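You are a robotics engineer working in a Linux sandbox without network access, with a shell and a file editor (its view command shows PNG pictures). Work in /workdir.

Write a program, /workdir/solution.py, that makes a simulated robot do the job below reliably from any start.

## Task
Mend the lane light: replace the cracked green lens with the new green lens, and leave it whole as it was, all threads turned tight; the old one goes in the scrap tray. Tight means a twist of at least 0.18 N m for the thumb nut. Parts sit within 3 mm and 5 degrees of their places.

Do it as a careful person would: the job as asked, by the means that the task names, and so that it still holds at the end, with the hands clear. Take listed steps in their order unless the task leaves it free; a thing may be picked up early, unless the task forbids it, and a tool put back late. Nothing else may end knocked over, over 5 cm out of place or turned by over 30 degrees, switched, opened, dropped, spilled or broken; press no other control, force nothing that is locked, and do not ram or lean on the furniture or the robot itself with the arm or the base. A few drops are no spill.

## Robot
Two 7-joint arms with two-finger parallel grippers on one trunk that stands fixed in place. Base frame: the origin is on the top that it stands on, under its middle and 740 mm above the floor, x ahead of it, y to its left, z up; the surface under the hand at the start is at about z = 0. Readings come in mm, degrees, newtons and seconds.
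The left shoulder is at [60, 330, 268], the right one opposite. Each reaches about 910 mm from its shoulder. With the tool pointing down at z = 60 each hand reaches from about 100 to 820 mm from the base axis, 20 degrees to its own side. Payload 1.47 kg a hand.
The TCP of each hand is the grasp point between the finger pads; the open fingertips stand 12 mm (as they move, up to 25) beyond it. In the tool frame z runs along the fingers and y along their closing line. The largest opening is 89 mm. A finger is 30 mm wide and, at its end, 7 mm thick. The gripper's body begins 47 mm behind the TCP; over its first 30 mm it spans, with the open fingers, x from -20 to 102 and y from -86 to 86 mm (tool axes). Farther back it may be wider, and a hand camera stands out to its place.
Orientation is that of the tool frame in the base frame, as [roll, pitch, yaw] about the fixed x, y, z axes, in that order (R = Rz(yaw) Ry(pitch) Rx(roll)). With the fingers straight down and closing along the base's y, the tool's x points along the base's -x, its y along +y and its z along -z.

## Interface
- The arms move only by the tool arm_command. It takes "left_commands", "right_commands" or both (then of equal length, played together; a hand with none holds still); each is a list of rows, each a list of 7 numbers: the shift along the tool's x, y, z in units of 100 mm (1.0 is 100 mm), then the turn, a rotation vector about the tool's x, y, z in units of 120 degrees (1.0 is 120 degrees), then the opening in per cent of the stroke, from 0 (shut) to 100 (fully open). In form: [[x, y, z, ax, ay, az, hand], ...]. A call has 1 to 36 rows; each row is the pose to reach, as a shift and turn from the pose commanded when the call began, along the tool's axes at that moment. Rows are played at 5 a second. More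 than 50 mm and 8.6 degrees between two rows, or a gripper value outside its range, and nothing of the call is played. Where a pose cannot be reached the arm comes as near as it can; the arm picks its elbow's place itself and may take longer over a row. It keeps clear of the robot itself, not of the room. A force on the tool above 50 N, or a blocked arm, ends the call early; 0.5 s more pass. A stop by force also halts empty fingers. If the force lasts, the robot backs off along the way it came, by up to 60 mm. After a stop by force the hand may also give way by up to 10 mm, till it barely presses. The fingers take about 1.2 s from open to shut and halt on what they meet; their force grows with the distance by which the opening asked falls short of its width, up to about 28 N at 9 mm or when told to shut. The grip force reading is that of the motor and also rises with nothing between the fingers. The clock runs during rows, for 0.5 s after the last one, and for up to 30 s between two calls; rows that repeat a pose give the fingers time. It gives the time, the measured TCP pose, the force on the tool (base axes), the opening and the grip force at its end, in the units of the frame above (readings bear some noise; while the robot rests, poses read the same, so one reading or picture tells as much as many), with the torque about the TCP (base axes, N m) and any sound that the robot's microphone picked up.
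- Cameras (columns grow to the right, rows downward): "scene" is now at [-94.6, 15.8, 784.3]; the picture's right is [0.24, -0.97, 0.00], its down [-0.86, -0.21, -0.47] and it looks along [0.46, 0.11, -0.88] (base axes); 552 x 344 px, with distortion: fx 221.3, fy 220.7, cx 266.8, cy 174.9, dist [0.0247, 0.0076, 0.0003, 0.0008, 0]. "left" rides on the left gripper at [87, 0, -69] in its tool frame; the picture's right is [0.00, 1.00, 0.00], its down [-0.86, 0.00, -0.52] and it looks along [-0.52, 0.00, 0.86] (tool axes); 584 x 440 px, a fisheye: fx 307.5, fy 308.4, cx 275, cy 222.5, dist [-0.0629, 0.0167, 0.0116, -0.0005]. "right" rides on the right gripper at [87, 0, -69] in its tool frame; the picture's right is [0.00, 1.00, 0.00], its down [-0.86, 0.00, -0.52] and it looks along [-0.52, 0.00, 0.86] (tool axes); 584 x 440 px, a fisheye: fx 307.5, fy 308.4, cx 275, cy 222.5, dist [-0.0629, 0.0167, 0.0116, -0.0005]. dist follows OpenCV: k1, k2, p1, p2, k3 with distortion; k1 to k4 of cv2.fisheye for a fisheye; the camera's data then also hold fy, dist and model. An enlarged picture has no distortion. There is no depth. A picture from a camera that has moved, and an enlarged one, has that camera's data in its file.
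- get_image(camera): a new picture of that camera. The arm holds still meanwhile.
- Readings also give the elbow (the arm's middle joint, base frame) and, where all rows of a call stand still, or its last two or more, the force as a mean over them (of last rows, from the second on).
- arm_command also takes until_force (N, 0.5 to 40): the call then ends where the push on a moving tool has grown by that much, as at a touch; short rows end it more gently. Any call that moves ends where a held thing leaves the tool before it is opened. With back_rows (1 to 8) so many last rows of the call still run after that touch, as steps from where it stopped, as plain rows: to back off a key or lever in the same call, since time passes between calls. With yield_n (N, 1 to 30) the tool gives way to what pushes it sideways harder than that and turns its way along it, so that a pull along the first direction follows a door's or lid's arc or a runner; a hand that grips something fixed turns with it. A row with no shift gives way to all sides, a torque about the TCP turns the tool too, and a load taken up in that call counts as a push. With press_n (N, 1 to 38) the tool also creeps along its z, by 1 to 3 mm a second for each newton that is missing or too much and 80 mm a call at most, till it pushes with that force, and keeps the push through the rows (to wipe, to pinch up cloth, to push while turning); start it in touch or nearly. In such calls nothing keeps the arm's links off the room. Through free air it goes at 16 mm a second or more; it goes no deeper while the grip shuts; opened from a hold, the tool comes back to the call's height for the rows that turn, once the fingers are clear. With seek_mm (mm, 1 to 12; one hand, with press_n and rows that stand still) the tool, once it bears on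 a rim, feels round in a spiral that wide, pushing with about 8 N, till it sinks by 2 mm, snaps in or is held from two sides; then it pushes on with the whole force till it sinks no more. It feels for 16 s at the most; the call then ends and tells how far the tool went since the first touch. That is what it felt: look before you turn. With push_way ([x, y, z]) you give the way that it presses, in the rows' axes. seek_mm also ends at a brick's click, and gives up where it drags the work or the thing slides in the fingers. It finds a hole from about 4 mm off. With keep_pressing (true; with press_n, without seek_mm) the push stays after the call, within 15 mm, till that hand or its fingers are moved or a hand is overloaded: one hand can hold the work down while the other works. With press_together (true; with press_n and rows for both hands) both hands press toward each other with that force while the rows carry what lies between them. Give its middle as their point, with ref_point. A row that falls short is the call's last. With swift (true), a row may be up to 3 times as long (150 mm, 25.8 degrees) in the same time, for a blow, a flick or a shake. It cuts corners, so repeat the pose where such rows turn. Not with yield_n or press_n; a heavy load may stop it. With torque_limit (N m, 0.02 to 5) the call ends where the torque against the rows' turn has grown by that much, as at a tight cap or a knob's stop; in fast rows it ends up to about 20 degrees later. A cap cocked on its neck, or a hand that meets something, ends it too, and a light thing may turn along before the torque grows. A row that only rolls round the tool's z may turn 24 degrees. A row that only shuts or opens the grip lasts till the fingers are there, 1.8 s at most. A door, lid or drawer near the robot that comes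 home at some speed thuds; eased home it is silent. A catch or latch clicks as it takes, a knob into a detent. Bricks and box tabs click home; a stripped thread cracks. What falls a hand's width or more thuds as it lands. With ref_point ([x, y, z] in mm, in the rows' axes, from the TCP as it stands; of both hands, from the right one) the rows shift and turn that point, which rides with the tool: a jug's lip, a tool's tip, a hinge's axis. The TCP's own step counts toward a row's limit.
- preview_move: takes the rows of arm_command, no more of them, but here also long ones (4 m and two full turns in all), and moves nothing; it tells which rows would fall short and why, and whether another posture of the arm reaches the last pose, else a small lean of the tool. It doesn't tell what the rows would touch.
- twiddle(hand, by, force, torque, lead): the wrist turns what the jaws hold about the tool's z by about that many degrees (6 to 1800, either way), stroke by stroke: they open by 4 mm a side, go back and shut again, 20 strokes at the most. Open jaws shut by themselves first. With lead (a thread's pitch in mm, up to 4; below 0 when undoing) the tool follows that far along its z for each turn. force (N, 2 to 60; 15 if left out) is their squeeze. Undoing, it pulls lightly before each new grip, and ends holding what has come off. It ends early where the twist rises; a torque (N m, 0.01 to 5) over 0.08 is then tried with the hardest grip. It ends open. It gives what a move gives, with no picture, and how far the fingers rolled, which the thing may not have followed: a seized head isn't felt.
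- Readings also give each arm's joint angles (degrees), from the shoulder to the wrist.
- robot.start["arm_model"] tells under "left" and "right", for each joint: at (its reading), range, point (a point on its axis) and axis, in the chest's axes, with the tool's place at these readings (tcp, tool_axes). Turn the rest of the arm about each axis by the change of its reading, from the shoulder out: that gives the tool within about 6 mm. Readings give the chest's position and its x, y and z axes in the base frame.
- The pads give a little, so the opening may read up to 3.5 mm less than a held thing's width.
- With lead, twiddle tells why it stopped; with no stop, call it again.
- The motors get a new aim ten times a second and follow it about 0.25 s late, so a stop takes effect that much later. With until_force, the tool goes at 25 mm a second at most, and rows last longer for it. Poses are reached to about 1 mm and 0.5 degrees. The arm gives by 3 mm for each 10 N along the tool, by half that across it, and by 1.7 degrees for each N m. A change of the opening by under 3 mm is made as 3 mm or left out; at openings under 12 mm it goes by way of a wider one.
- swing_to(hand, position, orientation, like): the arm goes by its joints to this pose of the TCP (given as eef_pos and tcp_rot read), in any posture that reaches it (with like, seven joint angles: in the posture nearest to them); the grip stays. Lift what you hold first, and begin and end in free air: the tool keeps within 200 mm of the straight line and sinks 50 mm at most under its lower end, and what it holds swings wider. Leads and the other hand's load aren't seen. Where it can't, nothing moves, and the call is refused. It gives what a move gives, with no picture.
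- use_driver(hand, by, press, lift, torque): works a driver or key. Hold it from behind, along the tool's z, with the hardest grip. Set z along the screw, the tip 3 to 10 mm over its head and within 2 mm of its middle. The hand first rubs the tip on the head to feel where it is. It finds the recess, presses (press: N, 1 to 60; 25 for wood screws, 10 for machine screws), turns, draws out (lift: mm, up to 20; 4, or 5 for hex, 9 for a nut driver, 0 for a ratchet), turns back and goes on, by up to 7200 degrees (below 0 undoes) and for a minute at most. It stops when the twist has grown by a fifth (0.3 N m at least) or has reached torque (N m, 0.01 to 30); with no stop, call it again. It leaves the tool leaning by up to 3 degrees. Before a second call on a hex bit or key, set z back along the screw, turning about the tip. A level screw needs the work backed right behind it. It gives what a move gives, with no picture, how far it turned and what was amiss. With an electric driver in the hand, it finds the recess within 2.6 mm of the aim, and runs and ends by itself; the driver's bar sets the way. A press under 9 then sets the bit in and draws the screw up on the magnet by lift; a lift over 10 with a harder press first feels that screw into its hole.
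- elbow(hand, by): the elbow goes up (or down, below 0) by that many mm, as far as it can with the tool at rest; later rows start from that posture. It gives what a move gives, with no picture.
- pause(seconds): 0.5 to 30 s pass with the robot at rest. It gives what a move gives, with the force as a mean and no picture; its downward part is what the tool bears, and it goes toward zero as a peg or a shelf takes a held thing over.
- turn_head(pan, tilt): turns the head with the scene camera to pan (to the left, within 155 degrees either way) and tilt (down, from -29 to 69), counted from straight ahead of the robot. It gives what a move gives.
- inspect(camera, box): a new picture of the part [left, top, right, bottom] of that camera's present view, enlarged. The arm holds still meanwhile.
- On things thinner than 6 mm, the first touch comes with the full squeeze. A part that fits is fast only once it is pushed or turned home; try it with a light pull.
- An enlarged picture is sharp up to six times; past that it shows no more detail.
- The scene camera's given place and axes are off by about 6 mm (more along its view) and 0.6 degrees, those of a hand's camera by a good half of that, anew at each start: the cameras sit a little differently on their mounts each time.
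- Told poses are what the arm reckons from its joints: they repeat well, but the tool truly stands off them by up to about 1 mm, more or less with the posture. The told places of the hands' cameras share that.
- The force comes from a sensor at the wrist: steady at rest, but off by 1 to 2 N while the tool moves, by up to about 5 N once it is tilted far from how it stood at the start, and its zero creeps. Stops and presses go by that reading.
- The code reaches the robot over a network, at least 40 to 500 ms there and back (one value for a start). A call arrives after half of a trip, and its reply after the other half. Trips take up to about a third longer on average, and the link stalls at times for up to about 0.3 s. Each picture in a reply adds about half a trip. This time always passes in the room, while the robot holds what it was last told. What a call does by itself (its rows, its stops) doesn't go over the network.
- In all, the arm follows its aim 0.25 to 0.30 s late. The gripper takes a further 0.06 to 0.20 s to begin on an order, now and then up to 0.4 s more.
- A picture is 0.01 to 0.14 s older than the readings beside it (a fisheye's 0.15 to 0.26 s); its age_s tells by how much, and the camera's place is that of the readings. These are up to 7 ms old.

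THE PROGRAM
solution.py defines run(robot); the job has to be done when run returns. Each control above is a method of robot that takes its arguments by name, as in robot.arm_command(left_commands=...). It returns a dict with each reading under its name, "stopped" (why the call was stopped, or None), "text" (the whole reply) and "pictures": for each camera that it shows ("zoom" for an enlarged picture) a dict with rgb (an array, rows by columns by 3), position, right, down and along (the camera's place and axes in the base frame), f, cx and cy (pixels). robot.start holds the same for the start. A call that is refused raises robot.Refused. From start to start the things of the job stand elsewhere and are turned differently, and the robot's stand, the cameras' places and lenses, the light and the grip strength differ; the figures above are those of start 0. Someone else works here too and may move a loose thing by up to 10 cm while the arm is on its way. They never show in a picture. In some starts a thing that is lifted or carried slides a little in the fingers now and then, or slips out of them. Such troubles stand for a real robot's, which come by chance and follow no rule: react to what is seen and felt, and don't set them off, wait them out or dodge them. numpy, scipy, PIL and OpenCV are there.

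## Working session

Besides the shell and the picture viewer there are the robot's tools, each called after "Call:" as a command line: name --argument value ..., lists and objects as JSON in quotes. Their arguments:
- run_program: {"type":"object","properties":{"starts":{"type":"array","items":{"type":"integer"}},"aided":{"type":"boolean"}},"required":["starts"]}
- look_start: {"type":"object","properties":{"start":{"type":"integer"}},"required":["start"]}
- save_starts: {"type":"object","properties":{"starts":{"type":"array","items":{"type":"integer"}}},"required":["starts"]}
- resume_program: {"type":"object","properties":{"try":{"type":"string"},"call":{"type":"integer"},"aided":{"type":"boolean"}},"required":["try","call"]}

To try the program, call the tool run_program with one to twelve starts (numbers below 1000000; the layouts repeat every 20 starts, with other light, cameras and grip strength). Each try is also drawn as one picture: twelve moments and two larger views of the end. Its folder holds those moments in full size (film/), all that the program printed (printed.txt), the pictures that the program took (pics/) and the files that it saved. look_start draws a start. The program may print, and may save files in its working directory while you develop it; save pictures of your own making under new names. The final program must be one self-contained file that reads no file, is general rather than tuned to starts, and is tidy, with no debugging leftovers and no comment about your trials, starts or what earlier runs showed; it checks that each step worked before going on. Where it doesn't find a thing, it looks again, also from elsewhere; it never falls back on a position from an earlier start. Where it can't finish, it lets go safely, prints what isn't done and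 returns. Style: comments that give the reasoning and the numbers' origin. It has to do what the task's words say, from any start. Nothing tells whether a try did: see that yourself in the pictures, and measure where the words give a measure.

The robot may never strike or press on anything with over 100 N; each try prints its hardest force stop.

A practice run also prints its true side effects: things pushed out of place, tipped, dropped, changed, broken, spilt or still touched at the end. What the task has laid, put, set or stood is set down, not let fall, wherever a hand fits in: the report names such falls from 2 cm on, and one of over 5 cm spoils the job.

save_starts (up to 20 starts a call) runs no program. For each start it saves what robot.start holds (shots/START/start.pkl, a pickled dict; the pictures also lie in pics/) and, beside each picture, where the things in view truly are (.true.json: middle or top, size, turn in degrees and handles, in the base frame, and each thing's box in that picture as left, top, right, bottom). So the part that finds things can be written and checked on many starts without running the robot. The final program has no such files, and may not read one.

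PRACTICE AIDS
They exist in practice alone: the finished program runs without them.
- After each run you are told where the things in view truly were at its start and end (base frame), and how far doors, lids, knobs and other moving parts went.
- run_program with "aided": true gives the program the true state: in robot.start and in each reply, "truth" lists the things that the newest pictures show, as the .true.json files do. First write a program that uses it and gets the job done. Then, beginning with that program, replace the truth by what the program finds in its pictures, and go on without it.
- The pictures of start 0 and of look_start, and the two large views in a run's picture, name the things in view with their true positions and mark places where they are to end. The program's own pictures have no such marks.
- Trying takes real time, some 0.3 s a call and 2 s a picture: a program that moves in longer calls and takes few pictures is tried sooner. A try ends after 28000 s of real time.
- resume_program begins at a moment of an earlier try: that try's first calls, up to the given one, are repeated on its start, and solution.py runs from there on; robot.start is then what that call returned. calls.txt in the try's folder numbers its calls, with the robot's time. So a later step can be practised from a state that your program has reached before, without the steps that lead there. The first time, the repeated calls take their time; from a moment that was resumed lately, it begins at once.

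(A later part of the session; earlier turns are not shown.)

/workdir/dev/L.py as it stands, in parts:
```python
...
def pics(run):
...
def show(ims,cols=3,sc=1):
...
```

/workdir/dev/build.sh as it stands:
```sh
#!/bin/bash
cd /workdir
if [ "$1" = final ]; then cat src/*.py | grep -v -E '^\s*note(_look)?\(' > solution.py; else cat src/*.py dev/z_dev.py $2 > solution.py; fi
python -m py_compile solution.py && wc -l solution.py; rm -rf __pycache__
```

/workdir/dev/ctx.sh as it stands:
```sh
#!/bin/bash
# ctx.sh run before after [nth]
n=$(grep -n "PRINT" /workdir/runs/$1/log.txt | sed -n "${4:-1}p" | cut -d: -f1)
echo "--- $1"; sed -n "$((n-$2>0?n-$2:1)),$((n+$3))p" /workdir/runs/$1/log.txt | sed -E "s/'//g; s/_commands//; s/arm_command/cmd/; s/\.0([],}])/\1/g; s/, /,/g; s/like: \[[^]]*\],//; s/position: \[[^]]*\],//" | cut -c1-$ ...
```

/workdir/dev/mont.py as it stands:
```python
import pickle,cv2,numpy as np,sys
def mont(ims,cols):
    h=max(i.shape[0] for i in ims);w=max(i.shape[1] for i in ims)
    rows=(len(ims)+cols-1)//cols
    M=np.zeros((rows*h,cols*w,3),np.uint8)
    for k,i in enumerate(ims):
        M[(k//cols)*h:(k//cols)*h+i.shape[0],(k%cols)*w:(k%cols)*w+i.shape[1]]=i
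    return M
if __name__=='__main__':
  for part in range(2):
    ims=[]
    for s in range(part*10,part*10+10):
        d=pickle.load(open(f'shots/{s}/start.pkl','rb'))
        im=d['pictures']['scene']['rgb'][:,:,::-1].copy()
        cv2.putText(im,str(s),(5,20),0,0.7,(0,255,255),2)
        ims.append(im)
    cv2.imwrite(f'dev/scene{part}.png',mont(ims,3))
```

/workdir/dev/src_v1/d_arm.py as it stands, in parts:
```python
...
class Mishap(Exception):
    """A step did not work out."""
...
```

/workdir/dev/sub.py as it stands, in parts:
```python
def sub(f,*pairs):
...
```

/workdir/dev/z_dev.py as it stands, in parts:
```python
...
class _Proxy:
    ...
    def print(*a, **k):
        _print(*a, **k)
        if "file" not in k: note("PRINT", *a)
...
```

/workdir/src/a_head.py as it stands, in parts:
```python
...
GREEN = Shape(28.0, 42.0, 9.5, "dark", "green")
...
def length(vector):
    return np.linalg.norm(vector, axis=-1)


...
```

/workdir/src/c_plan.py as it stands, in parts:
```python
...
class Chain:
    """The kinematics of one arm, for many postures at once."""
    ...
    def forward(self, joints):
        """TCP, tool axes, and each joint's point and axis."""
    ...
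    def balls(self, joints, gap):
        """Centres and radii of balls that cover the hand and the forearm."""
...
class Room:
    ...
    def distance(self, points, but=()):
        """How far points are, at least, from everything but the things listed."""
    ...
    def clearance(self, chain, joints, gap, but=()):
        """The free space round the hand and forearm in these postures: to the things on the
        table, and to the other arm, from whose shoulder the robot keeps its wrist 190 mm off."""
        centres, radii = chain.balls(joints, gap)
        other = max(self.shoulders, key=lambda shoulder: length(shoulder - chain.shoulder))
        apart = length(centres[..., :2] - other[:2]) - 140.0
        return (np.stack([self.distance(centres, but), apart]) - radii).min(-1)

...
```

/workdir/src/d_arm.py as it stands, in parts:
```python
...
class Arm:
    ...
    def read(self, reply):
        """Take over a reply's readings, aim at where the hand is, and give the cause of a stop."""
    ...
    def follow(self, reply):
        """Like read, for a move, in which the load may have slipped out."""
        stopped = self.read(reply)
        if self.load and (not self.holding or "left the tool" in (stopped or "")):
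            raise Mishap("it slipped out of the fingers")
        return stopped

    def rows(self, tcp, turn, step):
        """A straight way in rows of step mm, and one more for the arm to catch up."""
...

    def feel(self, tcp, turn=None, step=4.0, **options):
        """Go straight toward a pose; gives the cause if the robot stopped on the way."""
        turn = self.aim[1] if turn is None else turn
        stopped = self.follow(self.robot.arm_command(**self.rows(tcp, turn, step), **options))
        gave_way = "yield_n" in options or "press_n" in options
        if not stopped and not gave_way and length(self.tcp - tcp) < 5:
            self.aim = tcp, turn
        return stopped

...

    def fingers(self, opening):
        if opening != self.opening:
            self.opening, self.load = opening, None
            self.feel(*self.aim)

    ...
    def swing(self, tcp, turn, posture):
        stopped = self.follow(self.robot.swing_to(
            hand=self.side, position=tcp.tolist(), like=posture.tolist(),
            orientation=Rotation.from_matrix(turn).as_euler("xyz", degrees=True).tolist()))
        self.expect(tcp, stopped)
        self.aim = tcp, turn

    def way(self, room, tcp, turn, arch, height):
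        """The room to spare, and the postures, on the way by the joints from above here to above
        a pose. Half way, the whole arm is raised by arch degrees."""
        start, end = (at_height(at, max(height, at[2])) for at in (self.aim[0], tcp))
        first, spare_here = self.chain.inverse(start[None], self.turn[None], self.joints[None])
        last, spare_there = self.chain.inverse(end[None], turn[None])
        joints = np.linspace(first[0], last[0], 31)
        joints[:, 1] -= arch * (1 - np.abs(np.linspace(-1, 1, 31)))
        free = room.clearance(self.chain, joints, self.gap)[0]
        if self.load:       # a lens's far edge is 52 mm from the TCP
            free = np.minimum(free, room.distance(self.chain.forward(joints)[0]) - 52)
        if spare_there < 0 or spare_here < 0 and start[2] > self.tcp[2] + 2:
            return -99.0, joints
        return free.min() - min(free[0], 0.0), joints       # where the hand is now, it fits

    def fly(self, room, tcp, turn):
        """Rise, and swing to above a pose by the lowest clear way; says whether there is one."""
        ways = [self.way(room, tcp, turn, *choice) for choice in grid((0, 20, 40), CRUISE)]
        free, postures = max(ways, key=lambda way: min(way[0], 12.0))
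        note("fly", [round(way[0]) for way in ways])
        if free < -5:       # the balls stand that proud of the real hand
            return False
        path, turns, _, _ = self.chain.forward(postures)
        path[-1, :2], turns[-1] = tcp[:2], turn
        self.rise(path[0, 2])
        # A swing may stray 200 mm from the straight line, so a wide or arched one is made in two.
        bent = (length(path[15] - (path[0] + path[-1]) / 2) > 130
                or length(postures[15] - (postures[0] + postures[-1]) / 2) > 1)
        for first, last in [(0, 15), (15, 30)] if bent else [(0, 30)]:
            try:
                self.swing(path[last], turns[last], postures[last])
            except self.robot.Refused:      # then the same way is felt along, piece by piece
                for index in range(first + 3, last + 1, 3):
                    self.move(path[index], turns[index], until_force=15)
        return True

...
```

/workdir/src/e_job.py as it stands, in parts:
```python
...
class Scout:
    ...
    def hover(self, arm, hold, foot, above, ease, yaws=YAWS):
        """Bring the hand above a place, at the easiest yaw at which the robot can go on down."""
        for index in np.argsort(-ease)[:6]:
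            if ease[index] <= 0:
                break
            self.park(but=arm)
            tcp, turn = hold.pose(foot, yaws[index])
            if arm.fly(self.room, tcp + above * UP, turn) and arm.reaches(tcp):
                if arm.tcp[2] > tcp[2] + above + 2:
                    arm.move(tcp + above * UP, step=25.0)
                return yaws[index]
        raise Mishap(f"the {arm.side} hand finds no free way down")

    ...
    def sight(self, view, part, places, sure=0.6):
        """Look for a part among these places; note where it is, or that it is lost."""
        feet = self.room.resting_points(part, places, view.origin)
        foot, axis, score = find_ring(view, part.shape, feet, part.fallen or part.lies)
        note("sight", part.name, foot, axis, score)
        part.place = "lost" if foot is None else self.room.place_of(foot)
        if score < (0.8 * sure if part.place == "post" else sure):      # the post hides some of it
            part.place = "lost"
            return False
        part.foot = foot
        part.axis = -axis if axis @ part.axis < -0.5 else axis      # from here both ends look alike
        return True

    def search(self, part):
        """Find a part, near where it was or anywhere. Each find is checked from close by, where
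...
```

Call:
run_program --starts '[22,24,26,27,32,33,34,35,36,37,38,39]' --aided true

```text
start 22: the program ran to its end; ended at 1003 s after 393 calls; force stops 0; side effects: none; picture: runs/017_start22/film.png
truly, at the start (base frame, mm): green lens middle [303.0, 15.0, 21.0], turned -92.0 degrees; red lens middle [260.0, -70.0, 119.0], turned -90.0 degrees; number drum middle [260.0, -70.0, 155.0], turned -90.0 degrees; thumb nut middle [260.0, -70.0, 178.0], turned -90.0 degrees; cracked green lens middle [260.0, -70.0, 77.0], turned -90.0 degrees; scrap tray top [260.0, 240.0, 4.0], turned -90.0 degrees; leaflet middle [461.0, -280.0, 133.0], turned -87.0 degrees; scrap tray middle [260.0, 240.0, 18.0], turned -90.0 degrees
truly, at the end (base frame, mm): green lens middle [261.0, -70.0, 77.0], turned 156.0 degrees; red lens middle [261.0, -70.0, 119.0], turned 135.0 degrees; number drum middle [259.0, -70.0, 155.0], turned -180.0 degrees; thumb nut middle [260.0, -70.0, 178.0], turned 105.0 degrees; cracked green lens middle [260.0, 239.0, 25.0], turned -125.0 degrees; scrap tray top [260.0, 240.0, 4.0], turned -90.0 degrees
The cracked lens: it slipped out of the fingers.
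The cracked lens: it slipped out of the fingers.
The red lens: it slipped out of the fingers.
The number drum: it slipped out of the fingers.
The number drum: it slipped out of the fingers.
The number drum: it slipped out of the fingers.
Done: the new lens is in, the nut is tight and the cracked lens is in the tray.

start 24: the program ran to its end; ended at 1091 s after 330 calls; force stops 0; side effects: none; picture: runs/017_start24/film.png
truly, at the start (base frame, mm): green lens middle [412.0, 245.0, 21.0], turned 125.0 degrees; red lens middle [325.0, 127.0, 119.0], turned 45.0 degrees; number drum middle [325.0, 127.0, 155.0], turned 45.0 degrees; thumb nut middle [325.0, 127.0, 178.0], turned 45.0 degrees; cracked green lens middle [325.0, 127.0, 77.0], turned 45.0 degrees; scrap tray top [106.0, -92.0, 4.0], turned 45.0 degrees; leaflet middle [319.0, 503.0, 133.0], turned 45.0 degrees
truly, at the end (base frame, mm): green lens middle [326.0, 127.0, 77.0], turned 95.0 degrees; red lens middle [326.0, 127.0, 119.0], turned -34.0 degrees; number drum middle [326.0, 127.0, 155.0], turned 45.0 degrees; thumb nut middle [325.0, 127.0, 178.0], turned -53.0 degrees; cracked green lens middle [103.0, -91.0, 25.0], turned 65.0 degrees; scrap tray top [106.0, -92.0, 4.0], turned 45.0 degrees; leaflet middle [319.0, 503.0, 133.0], turned 45.0 degrees
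The thumb nut: it slipped out of the fingers.
The red lens: it slipped out of the fingers.
The red lens: it slipped out of the fingers.
The red lens: it did not come down on a free place.
The red lens: it slipped out of the fingers.
The red lens: it slipped out of the fingers.
The thumb nut: it has moved.
Done: the new lens is in, the nut is tight and the cracked lens is in the tray.

start 26: the program ran to its end; ended at 1205 s after 421 calls; force stops 0; side effects: none; picture: runs/017_start26/film.png
truly, at the start (base frame, mm): green lens middle [252.0, 49.0, 21.0], turned -46.0 degrees; red lens middle [260.0, -70.0, 119.0], turned -90.0 degrees; number drum middle [260.0, -70.0, 155.0], turned -90.0 degrees; thumb nut middle [260.0, -70.0, 178.0], turned -90.0 degrees; cracked green lens middle [260.0, -70.0, 77.0], turned -90.0 degrees; scrap tray top [260.0, 240.0, 4.0], turned -90.0 degrees; scrap tray middle [260.0, 240.0, 18.0], turned -90.0 degrees; leaflet middle [429.0, -315.0, 133.0], turned -90.0 degrees
truly, at the end (base frame, mm): green lens middle [261.0, -70.0, 77.0], turned 44.0 degrees; red lens middle [260.0, -70.0, 119.0], turned 143.0 degrees; number drum middle [260.0, -71.0, 155.0], turned -90.0 degrees; thumb nut middle [260.0, -70.0, 178.0], turned -141.0 degrees; cracked green lens middle [258.0, 239.0, 25.0], turned -106.0 degrees; scrap tray top [260.0, 240.0, 4.0], turned -90.0 degrees
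The thumb nut: it slipped out of the fingers.
The number drum: it slipped out of the fingers.
The number drum: it slipped out of the fingers.
The red lens: it slipped out of the fingers.
The red lens: it slipped out of the fingers.
The red lens: it slipped out of the fingers.
The red lens: it slipped out of the fingers.
The thumb nut: it is upside down.
Done: the new lens is in, the nut is tight and the cracked lens is in the tray.

start 27: the program ran to its end; ended at 820 s after 245 calls; force stops 0; side effects: none; picture: runs/017_start27/film.png
truly, at the start (base frame, mm): green lens middle [191.0, 21.0, 21.0], turned 60.0 degrees; red lens middle [310.0, 30.0, 119.0], turned -90.0 degrees; number drum middle [310.0, 30.0, 155.0], turned -90.0 degrees; thumb nut middle [310.0, 30.0, 178.0], turned -90.0 degrees; cracked green lens middle [310.0, 30.0, 77.0], turned -90.0 degrees; scrap tray top [310.0, 340.0, 4.0], turned -90.0 degrees; leaflet middle [509.0, -74.0, 133.0], turned -80.0 degrees; scrap tray middle [310.0, 340.0, 18.0], turned -90.0 degrees
truly, at the end (base frame, mm): green lens middle [310.0, 29.0, 77.0], turned 89.0 degrees; red lens middle [311.0, 30.0, 119.0], turned -91.0 degrees; number drum middle [311.0, 30.0, 155.0], turned -90.0 degrees; thumb nut middle [310.0, 30.0, 178.0], turned 169.0 degrees; cracked green lens middle [307.0, 340.0, 25.0], turned 0.0 degrees; scrap tray top [310.0, 340.0, 4.0], turned -90.0 degrees
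The red lens: it slipped out of the fingers.
The red lens: it slipped out of the fingers.
Done: the new lens is in, the nut is tight and the cracked lens is in the tray.

start 32: the program ran to its end; ended at 612 s after 278 calls; force stops 0; side effects: none; picture: runs/017_start32/film.png
truly, at the start (base frame, mm): green lens middle [356.0, -155.0, 21.0], turned 28.0 degrees; red lens middle [310.0, -20.0, 119.0], turned -90.0 degrees; number drum middle [310.0, -20.0, 155.0], turned -90.0 degrees; thumb nut middle [310.0, -20.0, 178.0], turned -90.0 degrees; cracked green lens middle [310.0, -20.0, 77.0], turned -90.0 degrees; scrap tray top [310.0, 290.0, 4.0], turned -90.0 degrees; leaflet middle [567.0, -217.0, 133.0], turned -95.0 degrees; scrap tray middle [310.0, 290.0, 18.0], turned -90.0 degrees
truly, at the end (base frame, mm): green lens middle [356.0, -155.0, 21.0], turned 28.0 degrees; red lens middle [486.0, 129.0, 21.0], turned 110.0 degrees; number drum middle [186.0, 106.0, 15.0], turned 20.0 degrees; thumb nut middle [159.0, -95.0, 9.0], turned -143.0 degrees; cracked green lens middle [310.0, 249.0, 32.0], turned -180.0 degrees; scrap tray top [310.0, 290.0, 4.0], turned -90.0 degrees
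The thumb nut: it slipped out of the fingers.
The thumb nut: it slipped out of the fingers.
The cracked lens: it slipped out of the fingers.
Stopped: the cracked lens is nowhere to be seen. Not done: scrap the cracked lens; fit the new lens; fit the red lens; fit the number drum; screw on the thumb nut; take the hands away.

start 33: the program ran to its end; ended at 665 s after 275 calls; force stops 0; side effects: signal green on the floor; picture: runs/017_start33/film.png
truly, at the start (base frame, mm): green lens middle [351.0, -316.0, 21.0], turned 21.0 degrees; red lens middle [310.0, -120.0, 119.0], turned -90.0 degrees; number drum middle [310.0, -120.0, 155.0], turned -90.0 degrees; thumb nut middle [310.0, -120.0, 178.0], turned -90.0 degrees; cracked green lens middle [310.0, -120.0, 77.0], turned -90.0 degrees; scrap tray top [310.0, 190.0, 4.0], turned -90.0 degrees
truly, at the end (base frame, mm): red lens middle [336.0, 29.0, 21.0], turned -87.0 degrees; number drum middle [485.0, 29.0, 15.0], turned -120.0 degrees; thumb nut middle [186.0, 5.0, 9.0], turned -145.0 degrees; cracked green lens middle [309.0, 192.0, 25.0], turned -134.0 degrees; scrap tray top [310.0, 190.0, 4.0], turned -90.0 degrees
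The thumb nut: it slipped out of the fingers.
The cracked lens: it slipped out of the fingers.
The cracked lens: it slipped out of the fingers.
The cracked lens: it slipped out of the fingers.
The new lens: it slipped out of the fingers.
Stopped: the new lens is nowhere to be seen. Not done: fit the new lens; fit the red lens; fit the number drum; screw on the thumb nut; take the hands away.

start 34: the program ran to its end; ended at 1060 s after 350 calls; force stops 0; side effects: none; picture: runs/017_start34/film.png
truly, at the start (base frame, mm): green lens middle [185.0, -138.0, 21.0], turned -174.0 degrees; red lens middle [310.0, -170.0, 119.0], turned -90.0 degrees; number drum middle [310.0, -170.0, 155.0], turned -90.0 degrees; thumb nut middle [310.0, -170.0, 178.0], turned -90.0 degrees; cracked green lens middle [310.0, -170.0, 77.0], turned -90.0 degrees; scrap tray top [310.0, 140.0, 4.0], turned -90.0 degrees; leaflet middle [512.0, -479.0, 133.0], turned -82.0 degrees; scrap tray middle [310.0, 140.0, 18.0], turned -90.0 degrees
truly, at the end (base frame, mm): green lens middle [311.0, -170.0, 77.0], turned 106.0 degrees; red lens middle [311.0, -170.0, 119.0], turned -84.0 degrees; number drum middle [311.0, -170.0, 155.0], turned -92.0 degrees; thumb nut middle [310.0, -170.0, 178.0], turned 82.0 degrees; cracked green lens middle [311.0, 140.0, 25.0], turned -131.0 degrees; scrap tray top [310.0, 140.0, 4.0], turned -90.0 degrees
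The red lens: it slipped out of the fingers.
The cracked lens: it slipped out of the fingers.
The cracked lens: it slipped out of the fingers.
The cracked lens: it slipped out of the fingers.
The cracked lens: it slipped out of the fingers.
The cracked lens: it slipped out of the fingers.
The cracked lens: it slipped out of the fingers.
The cracked lens: it slipped out of the fingers.
The red lens: it slipped out of the fingers.
The number drum: it is not where it was.
Done: the new lens is in, the nut is tight and the cracked lens is in the tray.

start 35: the program ran to its end; ended at 1225 s after 332 calls; force stops 0; side effects: none; picture: runs/017_start35/film.png
truly, at the start (base frame, mm): green lens middle [254.0, -355.0, 21.0], turned -97.0 degrees; red lens middle [210.0, -70.0, 119.0], turned -90.0 degrees; number drum middle [210.0, -70.0, 155.0], turned -90.0 degrees; thumb nut middle [210.0, -70.0, 178.0], turned -90.0 degrees; cracked green lens middle [210.0, -70.0, 77.0], turned -90.0 degrees; scrap tray top [210.0, 240.0, 4.0], turned -90.0 degrees; leaflet middle [484.0, -210.0, 133.0], turned -87.0 degrees
truly, at the end (base frame, mm): green lens middle [210.0, -70.0, 77.0], turned 169.0 degrees; red lens middle [210.0, -70.0, 119.0], turned -106.0 degrees; number drum middle [210.0, -71.0, 155.0], turned -90.0 degrees; thumb nut middle [210.0, -70.0, 178.0], turned -13.0 degrees; cracked green lens middle [208.0, 243.0, 25.0], turned -40.0 degrees; scrap tray top [210.0, 240.0, 4.0], turned -90.0 degrees
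The red lens: it slipped out of the fingers.
The cracked lens: it slipped out of the fingers.
The new lens: it slipped out of the fingers.
The red lens: it slipped out of the fingers.
The thumb nut: it slipped out of the fingers.
Done: the new lens is in, the nut is tight and the cracked lens is in the tray.

start 36: the program ran to its end; ended at 955 s after 477 calls; force stops 0; side effects: signal nut on the floor; picture: runs/017_start36/film.png
truly, at the start (base frame, mm): green lens middle [446.0, -157.0, 21.0], turned 135.0 degrees; red lens middle [310.0, -170.0, 119.0], turned -90.0 degrees; number drum middle [310.0, -170.0, 155.0], turned -90.0 degrees; thumb nut middle [310.0, -170.0, 178.0], turned -90.0 degrees; cracked green lens middle [310.0, -170.0, 77.0], turned -90.0 degrees; scrap tray top [310.0, 140.0, 4.0], turned -90.0 degrees
truly, at the end (base frame, mm): green lens middle [446.0, -157.0, 21.0], turned 135.0 degrees; red lens middle [310.0, -170.0, 119.0], turned -90.0 degrees; number drum middle [310.0, -170.0, 155.0], turned -90.0 degrees; thumb nut middle [-281.0, -479.0, -731.0], turned 134.0 degrees; cracked green lens middle [310.0, -170.0, 77.0], turned -90.0 degrees; scrap tray top [310.0, 140.0, 4.0], turned -90.0 degrees
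The thumb nut: it slipped out of the fingers.
The thumb nut: it is not where it was.
The thumb nut: it is not where it was.
The thumb nut: it is not where it was.
The thumb nut: it is not where it was.
The thumb nut: it is not where it was.
The thumb nut: it is not where it was.
The thumb nut: it is not where it was.
The thumb nut: it is not where it was.
The thumb nut: it is not where it was.
The thumb nut: it is not where it was.
The thumb nut: it is not where it was.
Stopped: the thumb nut could not be brought to the table. Not done: take off the thumb nut; take off the number drum; take off the red lens; scrap the cracked lens; fit the new lens; fit the red lens; fit the number drum; screw on the thumb nut; take the hands away.

start 37: the program ran to its end; ended at 872 s after 382 calls; force stops 0; side effects: none; picture: runs/017_start37/film.png
truly, at the start (base frame, mm): green lens middle [212.0, -125.0, 21.0], turned 73.0 degrees; red lens middle [260.0, -20.0, 119.0], turned -90.0 degrees; number drum middle [260.0, -20.0, 155.0], turned -90.0 degrees; thumb nut middle [260.0, -20.0, 178.0], turned -90.0 degrees; cracked green lens middle [260.0, -20.0, 77.0], turned -90.0 degrees; scrap tray top [260.0, 290.0, 4.0], turned -90.0 degrees; leaflet middle [474.0, -151.0, 133.0], turned -89.0 degrees; scrap tray middle [260.0, 290.0, 18.0], turned -90.0 degrees
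truly, at the end (base frame, mm): green lens middle [351.0, -187.0, 28.0], turned 43.0 degrees; red lens middle [260.0, 130.0, 21.0], turned -120.0 degrees; number drum middle [435.0, 180.0, 15.0], turned -60.0 degrees; thumb nut middle [160.0, 104.0, 9.0], turned -163.0 degrees; cracked green lens middle [259.0, 289.0, 25.0], turned -40.0 degrees; scrap tray top [260.0, 290.0, 4.0], turned -90.0 degrees
The thumb nut: it slipped out of the fingers.
The thumb nut: it slipped out of the fingers.
The new lens: it slipped out of the fingers.
The new lens: it slipped out of the fingers.
The new lens: it slipped out of the fingers.
The new lens: the left hand fell short.
The new lens: the left hand fell short.
The new lens: the left hand fell short.
The new lens: the left hand fell short.
The new lens: the left hand fell short.
The new lens: the left hand fell short.
The new lens: the left hand fell short.
The new lens: the left hand fell short.
The new lens: the left hand fell short.
The new lens: the left hand fell short.
The new lens: the left hand fell short.
The new lens: the left hand fell short.
The new lens: the left hand fell short.
The new lens: the left hand fell short.
The new lens: the left hand fell short.
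The new lens: the left hand fell short.
The new lens: the left hand fell short.
Stopped: the new lens could not be brought to the post. Not done: fit the new lens; fit the red lens; fit the number drum; screw on the thumb nut; take the hands away.
While letting go: the left hand fell short.

start 38: the program ran to its end; ended at 1130 s after 446 calls; force stops 0; side effects: none; picture: runs/017_start38/film.png
truly, at the start (base frame, mm): green lens middle [310.0, -107.0, 21.0], turned 122.0 degrees; red lens middle [310.0, 30.0, 119.0], turned -90.0 degrees; number drum middle [310.0, 30.0, 155.0], turned -90.0 degrees; thumb nut middle [310.0, 30.0, 178.0], turned -90.0 degrees; cracked green lens middle [310.0, 30.0, 77.0], turned -90.0 degrees; scrap tray top [310.0, 340.0, 4.0], turned -90.0 degrees; leaflet middle [598.0, -180.0, 133.0], turned -88.0 degrees; scrap tray middle [310.0, 340.0, 18.0], turned -90.0 degrees
truly, at the end (base frame, mm): 
The number drum: it slipped out of the fingers.
The number drum: it slipped out of the fingers.
The number drum: it slipped out of the fingers.
The number drum: the left hand fell short.
The red lens: it slipped out of the fingers.
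The red lens: it is not between the fingers.
The red lens: it slipped out of the fingers.
The cracked lens: it slipped out of the fingers.
The cracked lens: it slipped out of the fingers.
The number drum: it slipped out of the fingers.
Done: the new lens is in, the nut is tight and the cracked lens is in the tray.

start 39: the program ran to its end; ended at 758 s after 320 calls; force stops 0; side effects: signal cracked was dropped, not set down; picture: runs/017_start39/film.png
truly, at the start (base frame, mm): green lens middle [265.0, -361.0, 21.0], turned -176.0 degrees; red lens middle [260.0, -120.0, 119.0], turned -90.0 degrees; number drum middle [260.0, -120.0, 155.0], turned -90.0 degrees; thumb nut middle [260.0, -120.0, 178.0], turned -90.0 degrees; cracked green lens middle [260.0, -120.0, 77.0], turned -90.0 degrees; scrap tray top [260.0, 190.0, 4.0], turned -90.0 degrees; leaflet middle [542.0, -215.0, 133.0], turned -90.0 degrees
truly, at the end (base frame, mm): green lens middle [265.0, -361.0, 21.0], turned -176.0 degrees; red lens middle [360.0, -245.0, 21.0], turned -125.0 degrees; number drum middle [360.0, 5.0, 15.0], turned -130.0 degrees; thumb nut middle [260.0, 30.0, 9.0], turned 175.0 degrees; cracked green lens middle [243.0, 157.0, 32.0], turned -13.0 degrees
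The red lens: it slipped out of the fingers.
The red lens: it slipped out of the fingers.
The cracked lens: it slipped out of the fingers.
The cracked lens: it slipped out of the fingers.
The cracked lens: it slipped out of the fingers.
Stopped: the cracked lens is nowhere to be seen. Not done: scrap the cracked lens; fit the new lens; fit the red lens; fit the number drum; screw on the thumb nut; take the hands away.
```

```bash
cd /workdir && W=200 dev/ctx.sh 017_start37 14 12 6 | grep -v "preview\|pause\|get_image";  W=200 dev/ctx.sh 017_start38 7 5 4 | grep -v "preview\|pause\|get_image"; tail -5 runs/017_start38/log.txt | cut -c1-300; python - <<'E'
exec(open('dev/L.py').read())
ims=[]
for r in ('017_start32','017_start39'):
    L=open(f'runs/{r}/log.txt').read().split('DROP')[-1].split('\n')
    print('\n'.join([l for l in L if 'sight' in l][:7]))
    P=pics(r); t=[int(l.split('#')[1].split()[0]) for l in L if 'get_image' in l][:2]
    ims+=[P[k] for k in t]
show(ims,cols=2,sc=1)
E
```

```text
--- 017_start37
[786]   # 317 cmd {left: [-1.01,-0,0.85,80]} p [203.6,-160.4,128.5] gap 70.8 F [0.9,-1.7,-0.7] 
[786] sight new lens [ 202.13 -169.68    0.  ] [-0.03  1.    0.  ] 0.91
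[788]   # 319 cmd {left: [-0.35,0.01,0.28,80]} p [202.4,-159.4,83.4] gap 70.8 F [0.6,-1.5,-0.8] 
[791]   # 320 cmd {left: [-0.38,-0,0.32,80],until_force: 6} p [202,-159.7,33.7] gap 70.8 F [0.6,-1.6,-0.6] 
[793]   # 321 cmd {left: [0,0,0,0]} p [201.9,-159.6,33.8] gap 54.8 F [0.5,-1.5,-0.3] 
[796]   # 322 cmd {left: [1.74,0,-1.46,0]} p [201.8,-159.7,260.4] gap 54.8 F [0.8,-1.7,-1.1] 
[796] fly [38,44,38,38,41,38,13,-8,-10]
[796]   # 323 swing_to {hand: left,orientation: [180,40,160]} REFUSED it found no way there; nothing moved
[798]   # 324 cmd {left: [0.2,0.13,0.05,0],until_force: 15} p [189.4,-176.5,272.5] gap 54.8 F [0.4,-1.8,-1.4] 
[800]   # 325 cmd {left: [0.13,0.09,0.06,0],until_force: 15} p [177.5,-188,276.6] gap 54.8 F [0.4,-1.8,-1.1] 
[801]   # 326 cmd {left: [0.07,0.06,0.06,0],until_force: 15} p [168.3,-193.6,275.5] gap 54.8 F [0.3,-1.5,-1] 
[802]   # 327 cmd {left: [0,0.04,0.05,0],until_force: 15} p [168.4,-193.6,275.6] gap 54.8 F [0.3,-1.2,-1.3] 
[802] PRINT The new lens: the left hand fell short.
[804] fly [41,43,38,41,40,37,3,1,3]
[804]   # 329 swing_to {hand: left,orientation: [180,40,160]} REFUSED it found no way there; nothing moved
[806]   # 330 cmd {left: [0.01,0.03,0.04,0],until_force: 15} p [168.4,-193.6,275.6] gap 54.8 F [0.4,-1.5,-1.2] 
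[806] PRINT The new lens: the left hand fell short.
[808] fly [41,43,38,41,40,37,3,1,3]
[808]   # 332 swing_to {hand: left,orientation: [180,40,160]} REFUSED it found no way there; nothing moved
[809]   # 333 cmd {left: [0.01,0.03,0.04,0],until_force: 15} p [168.4,-193.6,275.6] gap 54.8 F [0.4,-1.4,-1] 
[809] PRINT The new lens: the left hand fell short.
[812] fly [41,43,38,41,40,37,3,1,3]
--- 017_start38
[440]   # 159 swing_to {hand: left,orientation: [180,0,-60]} REFUSED it found no way there; nothing moved
[441]   # 160 cmd {left: [-0.04,0,-0,0],until_force: 15} p [128.7,-111,259.6] gap 55.9 F [0.2,0.2,1.1] 
[442]   # 161 cmd {left: [-0.04,-0,-0,0],until_force: 15} p [131.9,-109.4,260.2] gap 55.9 F [0.1,0.4,0.9] 
[444]   # 162 cmd {left: [-0.04,-0.01,-0,0],until_force: 15} p [135.6,-107.9,260.2] gap 55.9 F [0.6,0.6,1.1] 
[445]   # 163 cmd {left: [-0.04,-0.02,-0,0],until_force: 15} p [138.8,-105.7,260.3] gap 55.9 F [0.4,0.1,0.9] 
[446]   # 164 cmd {left: [-0.03,-0.02,-0,0],until_force: 15} p [140,-105.5,260.1] gap 55.9 F [-0.4,0.3,1.2] 
[446]   # 165 cmd {left: [-0.03,-0.03,0,0],until_force: 15} p [139.9,-105.5,260] gap 55.9 F [-0.3,0.4,1.1] 
[446] PRINT The number drum: the left hand fell short.
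[448] fly [27,27,27,27,25,14,5,3,2]
[450]   # 167 swing_to {hand: left,orientation: [180,0,-60]} p [159.8,-94.6,260] gap 55.9 F [0.2,0.9,0.9] q [72.7,-7.4,3.9,119.8,0.5,67.7,16.3] 
[453]   # 169 cmd {left: [0,-0,1.72,0]} p [160,-94.5,88.1] gap 55.9 F [0.6,0.4,0.8] 
[1127] == take the hands away
[1127] fly [56, 131, 152, 56, 131, 152, 56, 131, 152]
[1129]   # 445 swing_to {'hand': 'left', 'position': [455.3, 376.5, 357.6], 'like': [-15.6, -15.6, 7.4, 111.7, 2.3, 83.7, -30.3], 'orientation': [179.8, -0.2, -21.5]} p [454.8, 376.6, 358.0] gap 46.0 F [0.2, -0.2, 1.1] q [-14.6, -15.7, 6.4, 111.8, 2.2, 83.6, -30.3] 
[1130]   # 446 swing_to {'hand': 'left', 'position': [220.6, 674.5, 450.0], 'like': [-65.0, -14.3, -0.0, 95.0, 0.0, 99.3, -0.0], 'orientation': [180.0, 0.0, 65.0]} p [219.4, 674.4, 450.8] gap 46.0 F [0.2, -0.3, 1.0] q [-62.7, -14.5, -1.9, 95.0, -0.5, 99.3, 0.4] 
[1130] PRINT Done: the new lens is in, the nut is tight and the cracked lens is in the tray.
[468] sight cracked lens [308.98 249.44   4.  ] [-0.  1.  0.] 0.76
[470] sight cracked lens [308.33 245.25   4.  ] [0.46 0.89 0.  ] 0.61
[470] sight cracked lens [308.97 249.44   4.  ] [-0.  1.  0.] 0.76
[472] sight cracked lens [309.49 247.92   4.  ] [0.12 0.99 0.  ] 0.62
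[477] sight cracked lens [304.74 248.48   4.  ] [-0.49  0.87  0.  ] 0.66
[480] sight cracked lens [310.04 247.5    4.  ] [0.14 0.99 0.  ] 0.62
[480] sight cracked lens [304.95 248.77   4.  ] [-0.34  0.94  0.  ] 0.67
[584] sight cracked lens [242.43 157.75   4.  ] [0.23 0.97 0.  ] 0.75
[586] sight cracked lens [242.43 157.98   4.  ] [0.26 0.97 0.  ] 0.6
[586] sight cracked lens [242.43 157.75   4.  ] [0.23 0.97 0.  ] 0.75
[589] sight cracked lens [242.33 158.15   4.  ] [0.27 0.96 0.  ] 0.6
[597] sight cracked lens [240.85 158.9    4.  ] [-0.31  0.95  0.  ] 0.68
[604] sight cracked lens [242.71 158.16   4.  ] [0.26 0.97 0.  ] 0.59
[604] sight cracked lens [240.79 158.91   4.  ] [-0.31  0.95  0.  ] 0.68
```

View /workdir/dev/v.png

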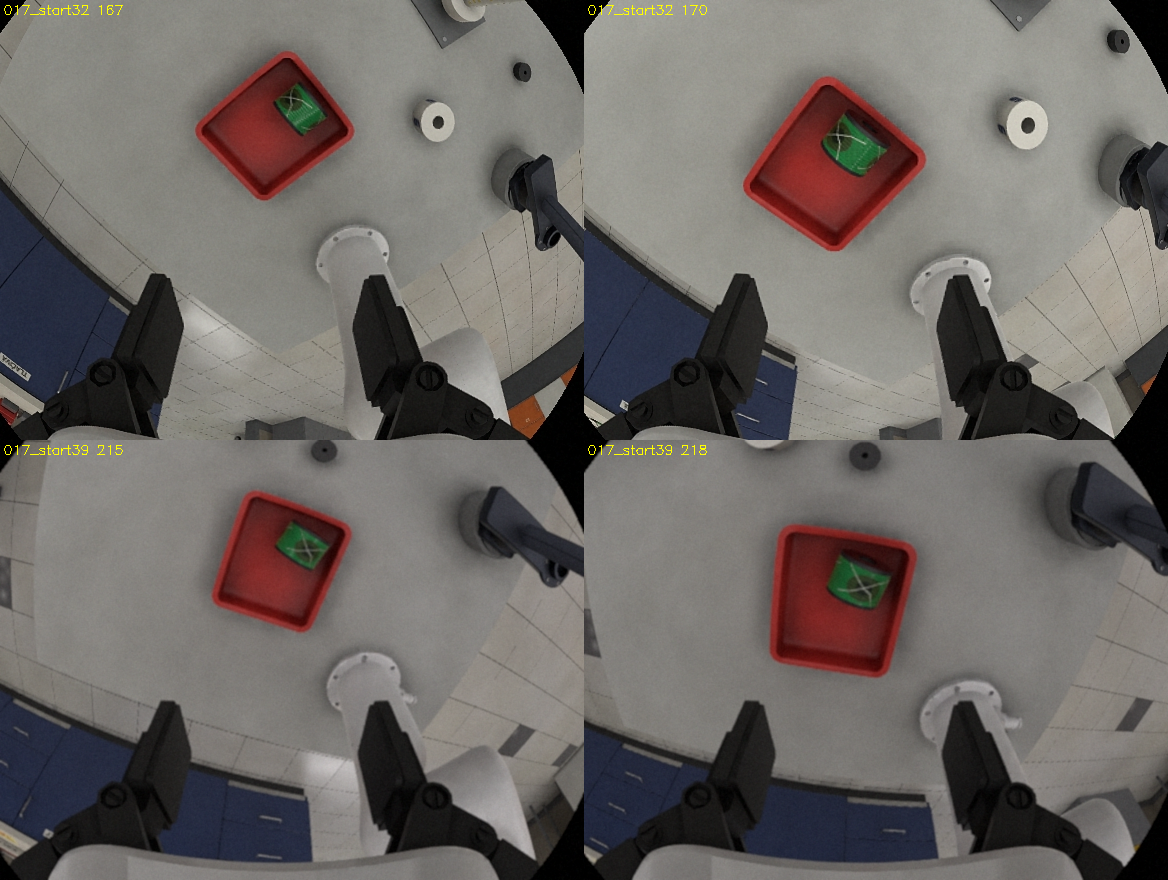

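View /workdir/runs/017_start38/film.png

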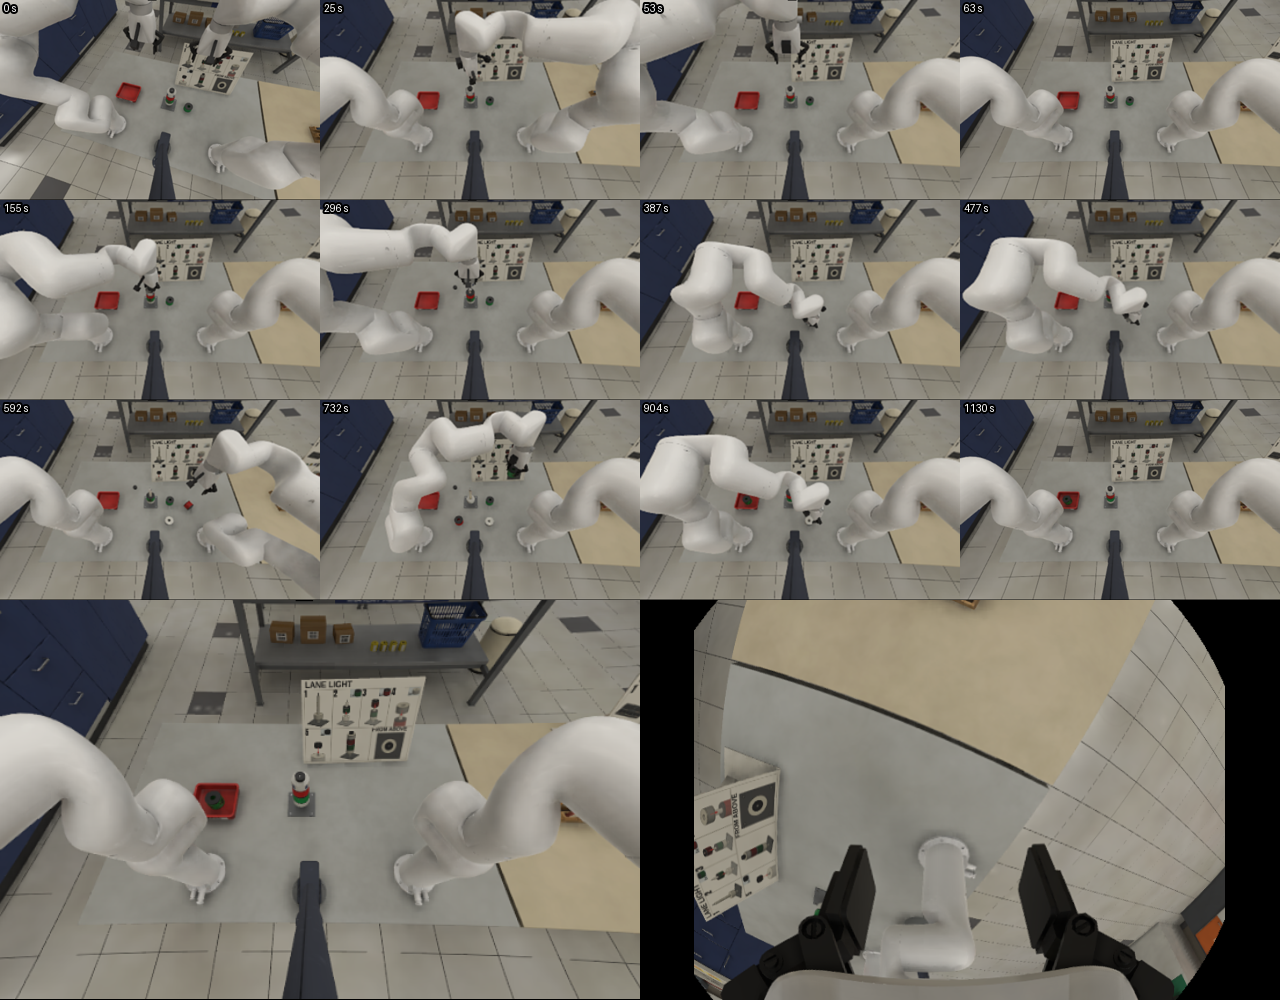

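```bash
cd /workdir && grep -E "# (15[0-9]) swing" runs/017_start38/log.txt | cut -c1-300;  grep -E "# (31[0-9]|323) swing" runs/017_start37/log.txt | cut -c1-300; python - <<'E'
exec(open('dev/L.py').read())
import re,ast
st=pickle.load(open('shots/1/start.pkl','rb'))
print({k:v for k,v in st['arm_model']['left'].items() if k in('at','point')})
c=Chain(st['arm_model']['left'],np.array(st['chest position']))
for r,n in (('017_start38',159),('017_start37',323)):
    S=[l for l in open(f'runs/{r}/log.txt') if "swing_to {'hand': 'left'" in l and int(l.split('#')[1].split()[0])<=n][-2:]
    q=np.array(ast.literal_eval(re.search(r"q (\[.*?\])",S[0]).group(1))); like=ast.literal_eval(re.search(r"like': (\[.*?\])",S[1]).group(1))
    J=np.linspace(q,like,11); P,T,pts,_=c.forward(J); C,rad=c.balls(J,55)
    for i in range(11):
        print(i,J[i].round(),P[i].round(),'cam',C[i,17].round(),'oth',(length(C[i,:,:2]-(60,-330))-rad).min().round(),'mast',(length(C[i,:,:2]-(-25,0))-rad).min().round())
E
```

```text
[425]   # 150 swing_to {'hand': 'left', 'position': [481.9, 267.0, 357.3], 'like': [9.8, -9.8, -1.1, 106.2, -0.3, 83.7, -38.8], 'orientation': [-180.0, 0.2, -47.5]} p [482.5, 265.6, 357.3] gap 71.4 F [-0.1, 1.0, 1.6] q [9.3, -9.5, -0.5, 105.9, -0.2, 83.9, -38.7] 
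[427]   # 151 swing_to {'hand': 'left', 'position': [123.8, -112.1, 260.0], 'like': [81.8, -5.5, -0.0, 117.7, 0.0, 67.8, -78.2], 'orientation': [-180.0, 0.0, -160.0]} p [124.1, -112.5, 259.7] gap 71.4 F [0.2, -0.3, 1.4] q [76.7, -5.5, 4.9, 117.8, 0.4, 67.6, -78.6] 
[440]   # 159 swing_to {'hand': 'left', 'position': [160.1, -95.0, 260.0], 'like': [76.7, -7.4, -0.0, 119.7, 0.0, 67.7, 16.7], 'orientation': [180.0, 0.0, -60.0]} REFUSED it found no way there; nothing moved
[774]   # 312 swing_to {'hand': 'right', 'position': [350.2, -372.8, 373.1], 'like': [-8.6, -34.8, 0.1, 124.1, 0.1, 90.7, -21.2], 'orientation': [-179.9, 0.0, 12.6]} p [350.3, -372.6, 373.4] gap 71.3 F [-0.6, 0.5, 0.1] q [-8.1, -35.0, -0.3, 124.3, 0.0, 90.5, -20.9] 
[777]   # 313 swing_to {'hand': 'right', 'position': [220.5, -674.3, 450.0], 'like': [-65.0, -14.3, -0.0, 95.0, -0.0, 99.3, -0.0], 'orientation': [180.0, 0.0, -65.0]} p [220.2, -674.6, 450.4] gap 71.3 F [-0.6, 0.9, 0.0] q [-62.5, -14.5, -2.1, 95.1, -0.4, 99.1, 0.4] 
[780]   # 314 swing_to {'hand': 'left', 'position': [552.0, 189.3, 385.4], 'like': [21.8, -14.5, -14.3, 118.9, 33.2, 51.1, -38.7], 'orientation': [160.3, -35.9, -23.6]} p [552.0, 189.5, 385.8] gap 70.8 F [0.4, -0.9, -0.3] q [21.9, -14.6, -14.5, 118.9, 33.2, 51.1, -38.5] 
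[783]   # 315 swing_to {'hand': 'left', 'position': [202.4, -160.4, 260.0], 'like': [106.0, -14.5, -26.6, 142.5, 66.8, 3.2, -77.6], 'orientation': [180.0, -50.0, -89.4]} p [202.7, -160.0, 260.1] gap 70.8 F [0.6, -1.6, -0.9] q [104.1, -14.3, -24.6, 142.4, 69.2, 3.4, -79.6] 
[796]   # 323 swing_to {'hand': 'left', 'position': [280.6, -168.6, 260.0], 'like': [74.1, -0.1, 1.5, 121.8, -49.0, 44.7, -92.4], 'orientation': [180.0, 40.0, 160.0]} REFUSED it found no way there; nothing moved
{'at': [54.11, -28.51, -17.94, 113.11, -8.52, 94.15, -142.43], 'point': [[60.0, 330.0, 0.0], [60.0, 330.0, 0.0], [-22.0, 443.3, 257.5], [16.8, 417.2, 281.3], [290.0, 221.2, 382.7], [290.0, 221.2, 382.7], [350.3, 174.9, 285.8]]}
0 [ 77.  -6.   5. 118.   0.  68. -79.] [ 124. -112.  260.] cam [  34. -145.  344.] oth 161.0 mast 80.0
1 [ 77.  -6.   4. 118.   0.  68. -69.] [ 128. -111.  260.] cam [  45. -159.  344.] oth 146.0 mast 83.0
2 [ 77.  -6.   4. 118.   0.  68. -60.] [ 132. -109.  260.] cam [  58. -171.  344.] oth 133.0 mast 86.0
3 [ 77.  -6.   3. 118.   0.  68. -50.] [ 135. -107.  260.] cam [  74. -181.  344.] oth 124.0 mast 89.0
4 [ 77.  -6.   3. 119.   0.  68. -40.] [ 139. -106.  260.] cam [  91. -189.  344.] oth 119.0 mast 92.0
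5 [ 77.  -6.   2. 119.   0.  68. -31.] [ 143. -104.  260.] cam [ 110. -194.  344.] oth 119.0 mast 95.0
6 [ 77.  -7.   2. 119.   0.  68. -21.] [ 146. -102.  260.] cam [ 130. -197.  344.] oth 124.0 mast 97.0
7 [ 77.  -7.   1. 119.   0.  68. -12.] [ 150. -100.  260.] cam [ 150. -196.  344.] oth 135.0 mast 100.0
8 [ 77.  -7.   1. 119.   0.  68.  -2.] [154. -99. 260.] cam [ 170. -193.  344.] oth 150.0 mast 103.0
9 [ 77.  -7.   0. 120.   0.  68.   7.] [157. -97. 260.] cam [ 190. -187.  344.] oth 167.0 mast 106.0
10 [ 77.  -7.  -0. 120.   0.  68.  17.] [161. -95. 260.] cam [ 209. -178.  344.] oth 187.0 mast 109.0
0 [104. -14. -25. 142.  69.   3. -80.] [ 202. -160.  260.] cam [ 202. -156.  387.] oth 185.0 mast 105.0
1 [101. -13. -22. 140.  57.   8. -81.] [ 190. -176.  271.] cam [ 171. -174.  397.] oth 165.0 mast 105.0
2 [ 98. -11. -19. 138.  46.  12. -82.] [ 178. -187.  275.] cam [ 140. -185.  397.] oth 140.0 mast 106.0
3 [ 95. -10. -17. 136.  34.  16. -83.] [ 169. -193.  274.] cam [ 113. -190.  388.] oth 124.0 mast 108.0
4 [ 92.  -9. -14. 134.  22.  20. -85.] [ 166. -194.  268.] cam [  92. -189.  372.] oth 119.0 mast 110.0
5 [ 89.  -7. -12. 132.  10.  24. -86.] [ 169. -192.  260.] cam [  80. -183.  351.] oth 123.0 mast 109.0
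6 [ 86.  -6.  -9. 130.  -2.  28. -87.] [ 179. -187.  252.] cam [  77. -173.  328.] oth 132.0 mast 109.0
7 [ 83.  -4.  -6. 128. -14.  32. -89.] [ 196. -182.  246.] cam [  85. -161.  305.] oth 144.0 mast 110.0
8 [ 80.  -3.  -4. 126. -25.  36. -90.] [ 220. -176.  244.] cam [ 102. -148.  285.] oth 160.0 mast 111.0
9 [ 77.  -2.  -1. 124. -37.  41. -91.] [ 249. -171.  249.] cam [ 128. -136.  270.] oth 176.0 mast 114.0
10 [ 74.  -0.   2. 122. -49.  45. -92.] [ 281. -168.  260.] cam [ 161. -125.  263.] oth 179.0 mast 116.0
```

```bash
cd /workdir && python - <<'E'
import sys; sys.path.insert(0,'dev')
from sub import sub
sub('src/d_arm.py',
("    def feel(self","    def fingers(self"),
'''    def is_at(self, tcp, turn):
        return length(self.tcp - tcp) < 5 and np.abs(self.turn - turn).max() < np.radians(4)

    def feel(self, tcp, turn=None, step=4.0, **options):
        """Go straight toward a pose; gives the cause if the robot stopped on the way."""
        turn = self.aim[1] if turn is None else turn
        stopped = self.follow(self.robot.arm_command(**self.rows(tcp, turn, step), **options))
        gave_way = "yield_n" in options or "press_n" in options
        if not stopped and not gave_way and self.is_at(tcp, turn):
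            self.aim = tcp, turn
        return stopped

    def move(self, tcp, turn=None, step=45.0, **options):
        """Go straight to a pose through what should be free air."""
        turn = self.aim[1] if turn is None else turn
        self.expect(tcp, turn, self.feel(tcp, turn, step, **options))

    def expect(self, tcp, turn, stopped):
        if stopped or not self.is_at(tcp, turn):
            raise Mishap(f"the {self.side} hand " + ("met something" if stopped else "fell short"))

''',
"        self.expect(tcp, stopped)\n","        self.expect(tcp, turn, stopped)\n",
("        free = room.clearance(self.chain, joints, self.gap)[0]","    def fly("),
'''        if spare_there < 0 or spare_here < 0 and start[2] > self.tcp[2] + 2:
            return -99.0, joints
        free, apart = room.clearance(self.chain, joints, self.gap)
        free = np.minimum(free, apart + 15)         # the other arm needs no further margin
        if self.load:                               # a lens's far edge is 52 mm from the TCP
            free = np.minimum(free, room.distance(self.chain.forward(joints)[0]) - 52)
        return free.min() - min(free[0], 0.0), joints       # where the hand is now, it fits

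''',
'''                    self.move(path[index], turns[index], until_force=15)
''','''                    self.feel(path[index], turns[index], step=45.0, until_force=15)
                    if not self.is_at(path[index], turns[index]):
                        return False
''',
'"""Rise, and swing to above a pose by the lowest clear way; says whether there is one."""','"""Rise, and swing to above a pose by the lowest clear way; says whether it got there."""')
sub('src/e_job.py',"np.argsort(-ease)[:6]","np.argsort(-ease)[:12]",
'''        if score < (0.8 * sure if part.place == "post" else sure):      # the post hides some of it
''','''        if part.place == "post" or part.place == "tray" and part.shape is GREEN:
            sure *= 0.78        # the post hides some of its face, and the tray tints that red
        if score < sure:
''')
E
grep -h "\] fly" runs/01[67]*/log.txt | python3 -c "
import sys,collections,numpy as np
c=collections.Counter(); low=[]
for l in sys.stdin:
    v=eval(l.split('fly')[1]); i=int(np.argmax(np.minimum(v,12))); c[i]+=1
    if v[i]<12: low.append(v[i])
print(c, collections.Counter(low))"
```

```text
Counter({0: 1708, 1: 19, 8: 5, 3: 4, 2: 2, 5: 1}) Counter({11: 2, -8: 2, 0: 2, 8: 1, 10: 1, -16: 1, -21: 1, -20: 1, -5: 1})
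```

```bash
cd /workdir && dev/build.sh dev; cp -r src dev/src_v3
```

```text
1406 solution.py
```

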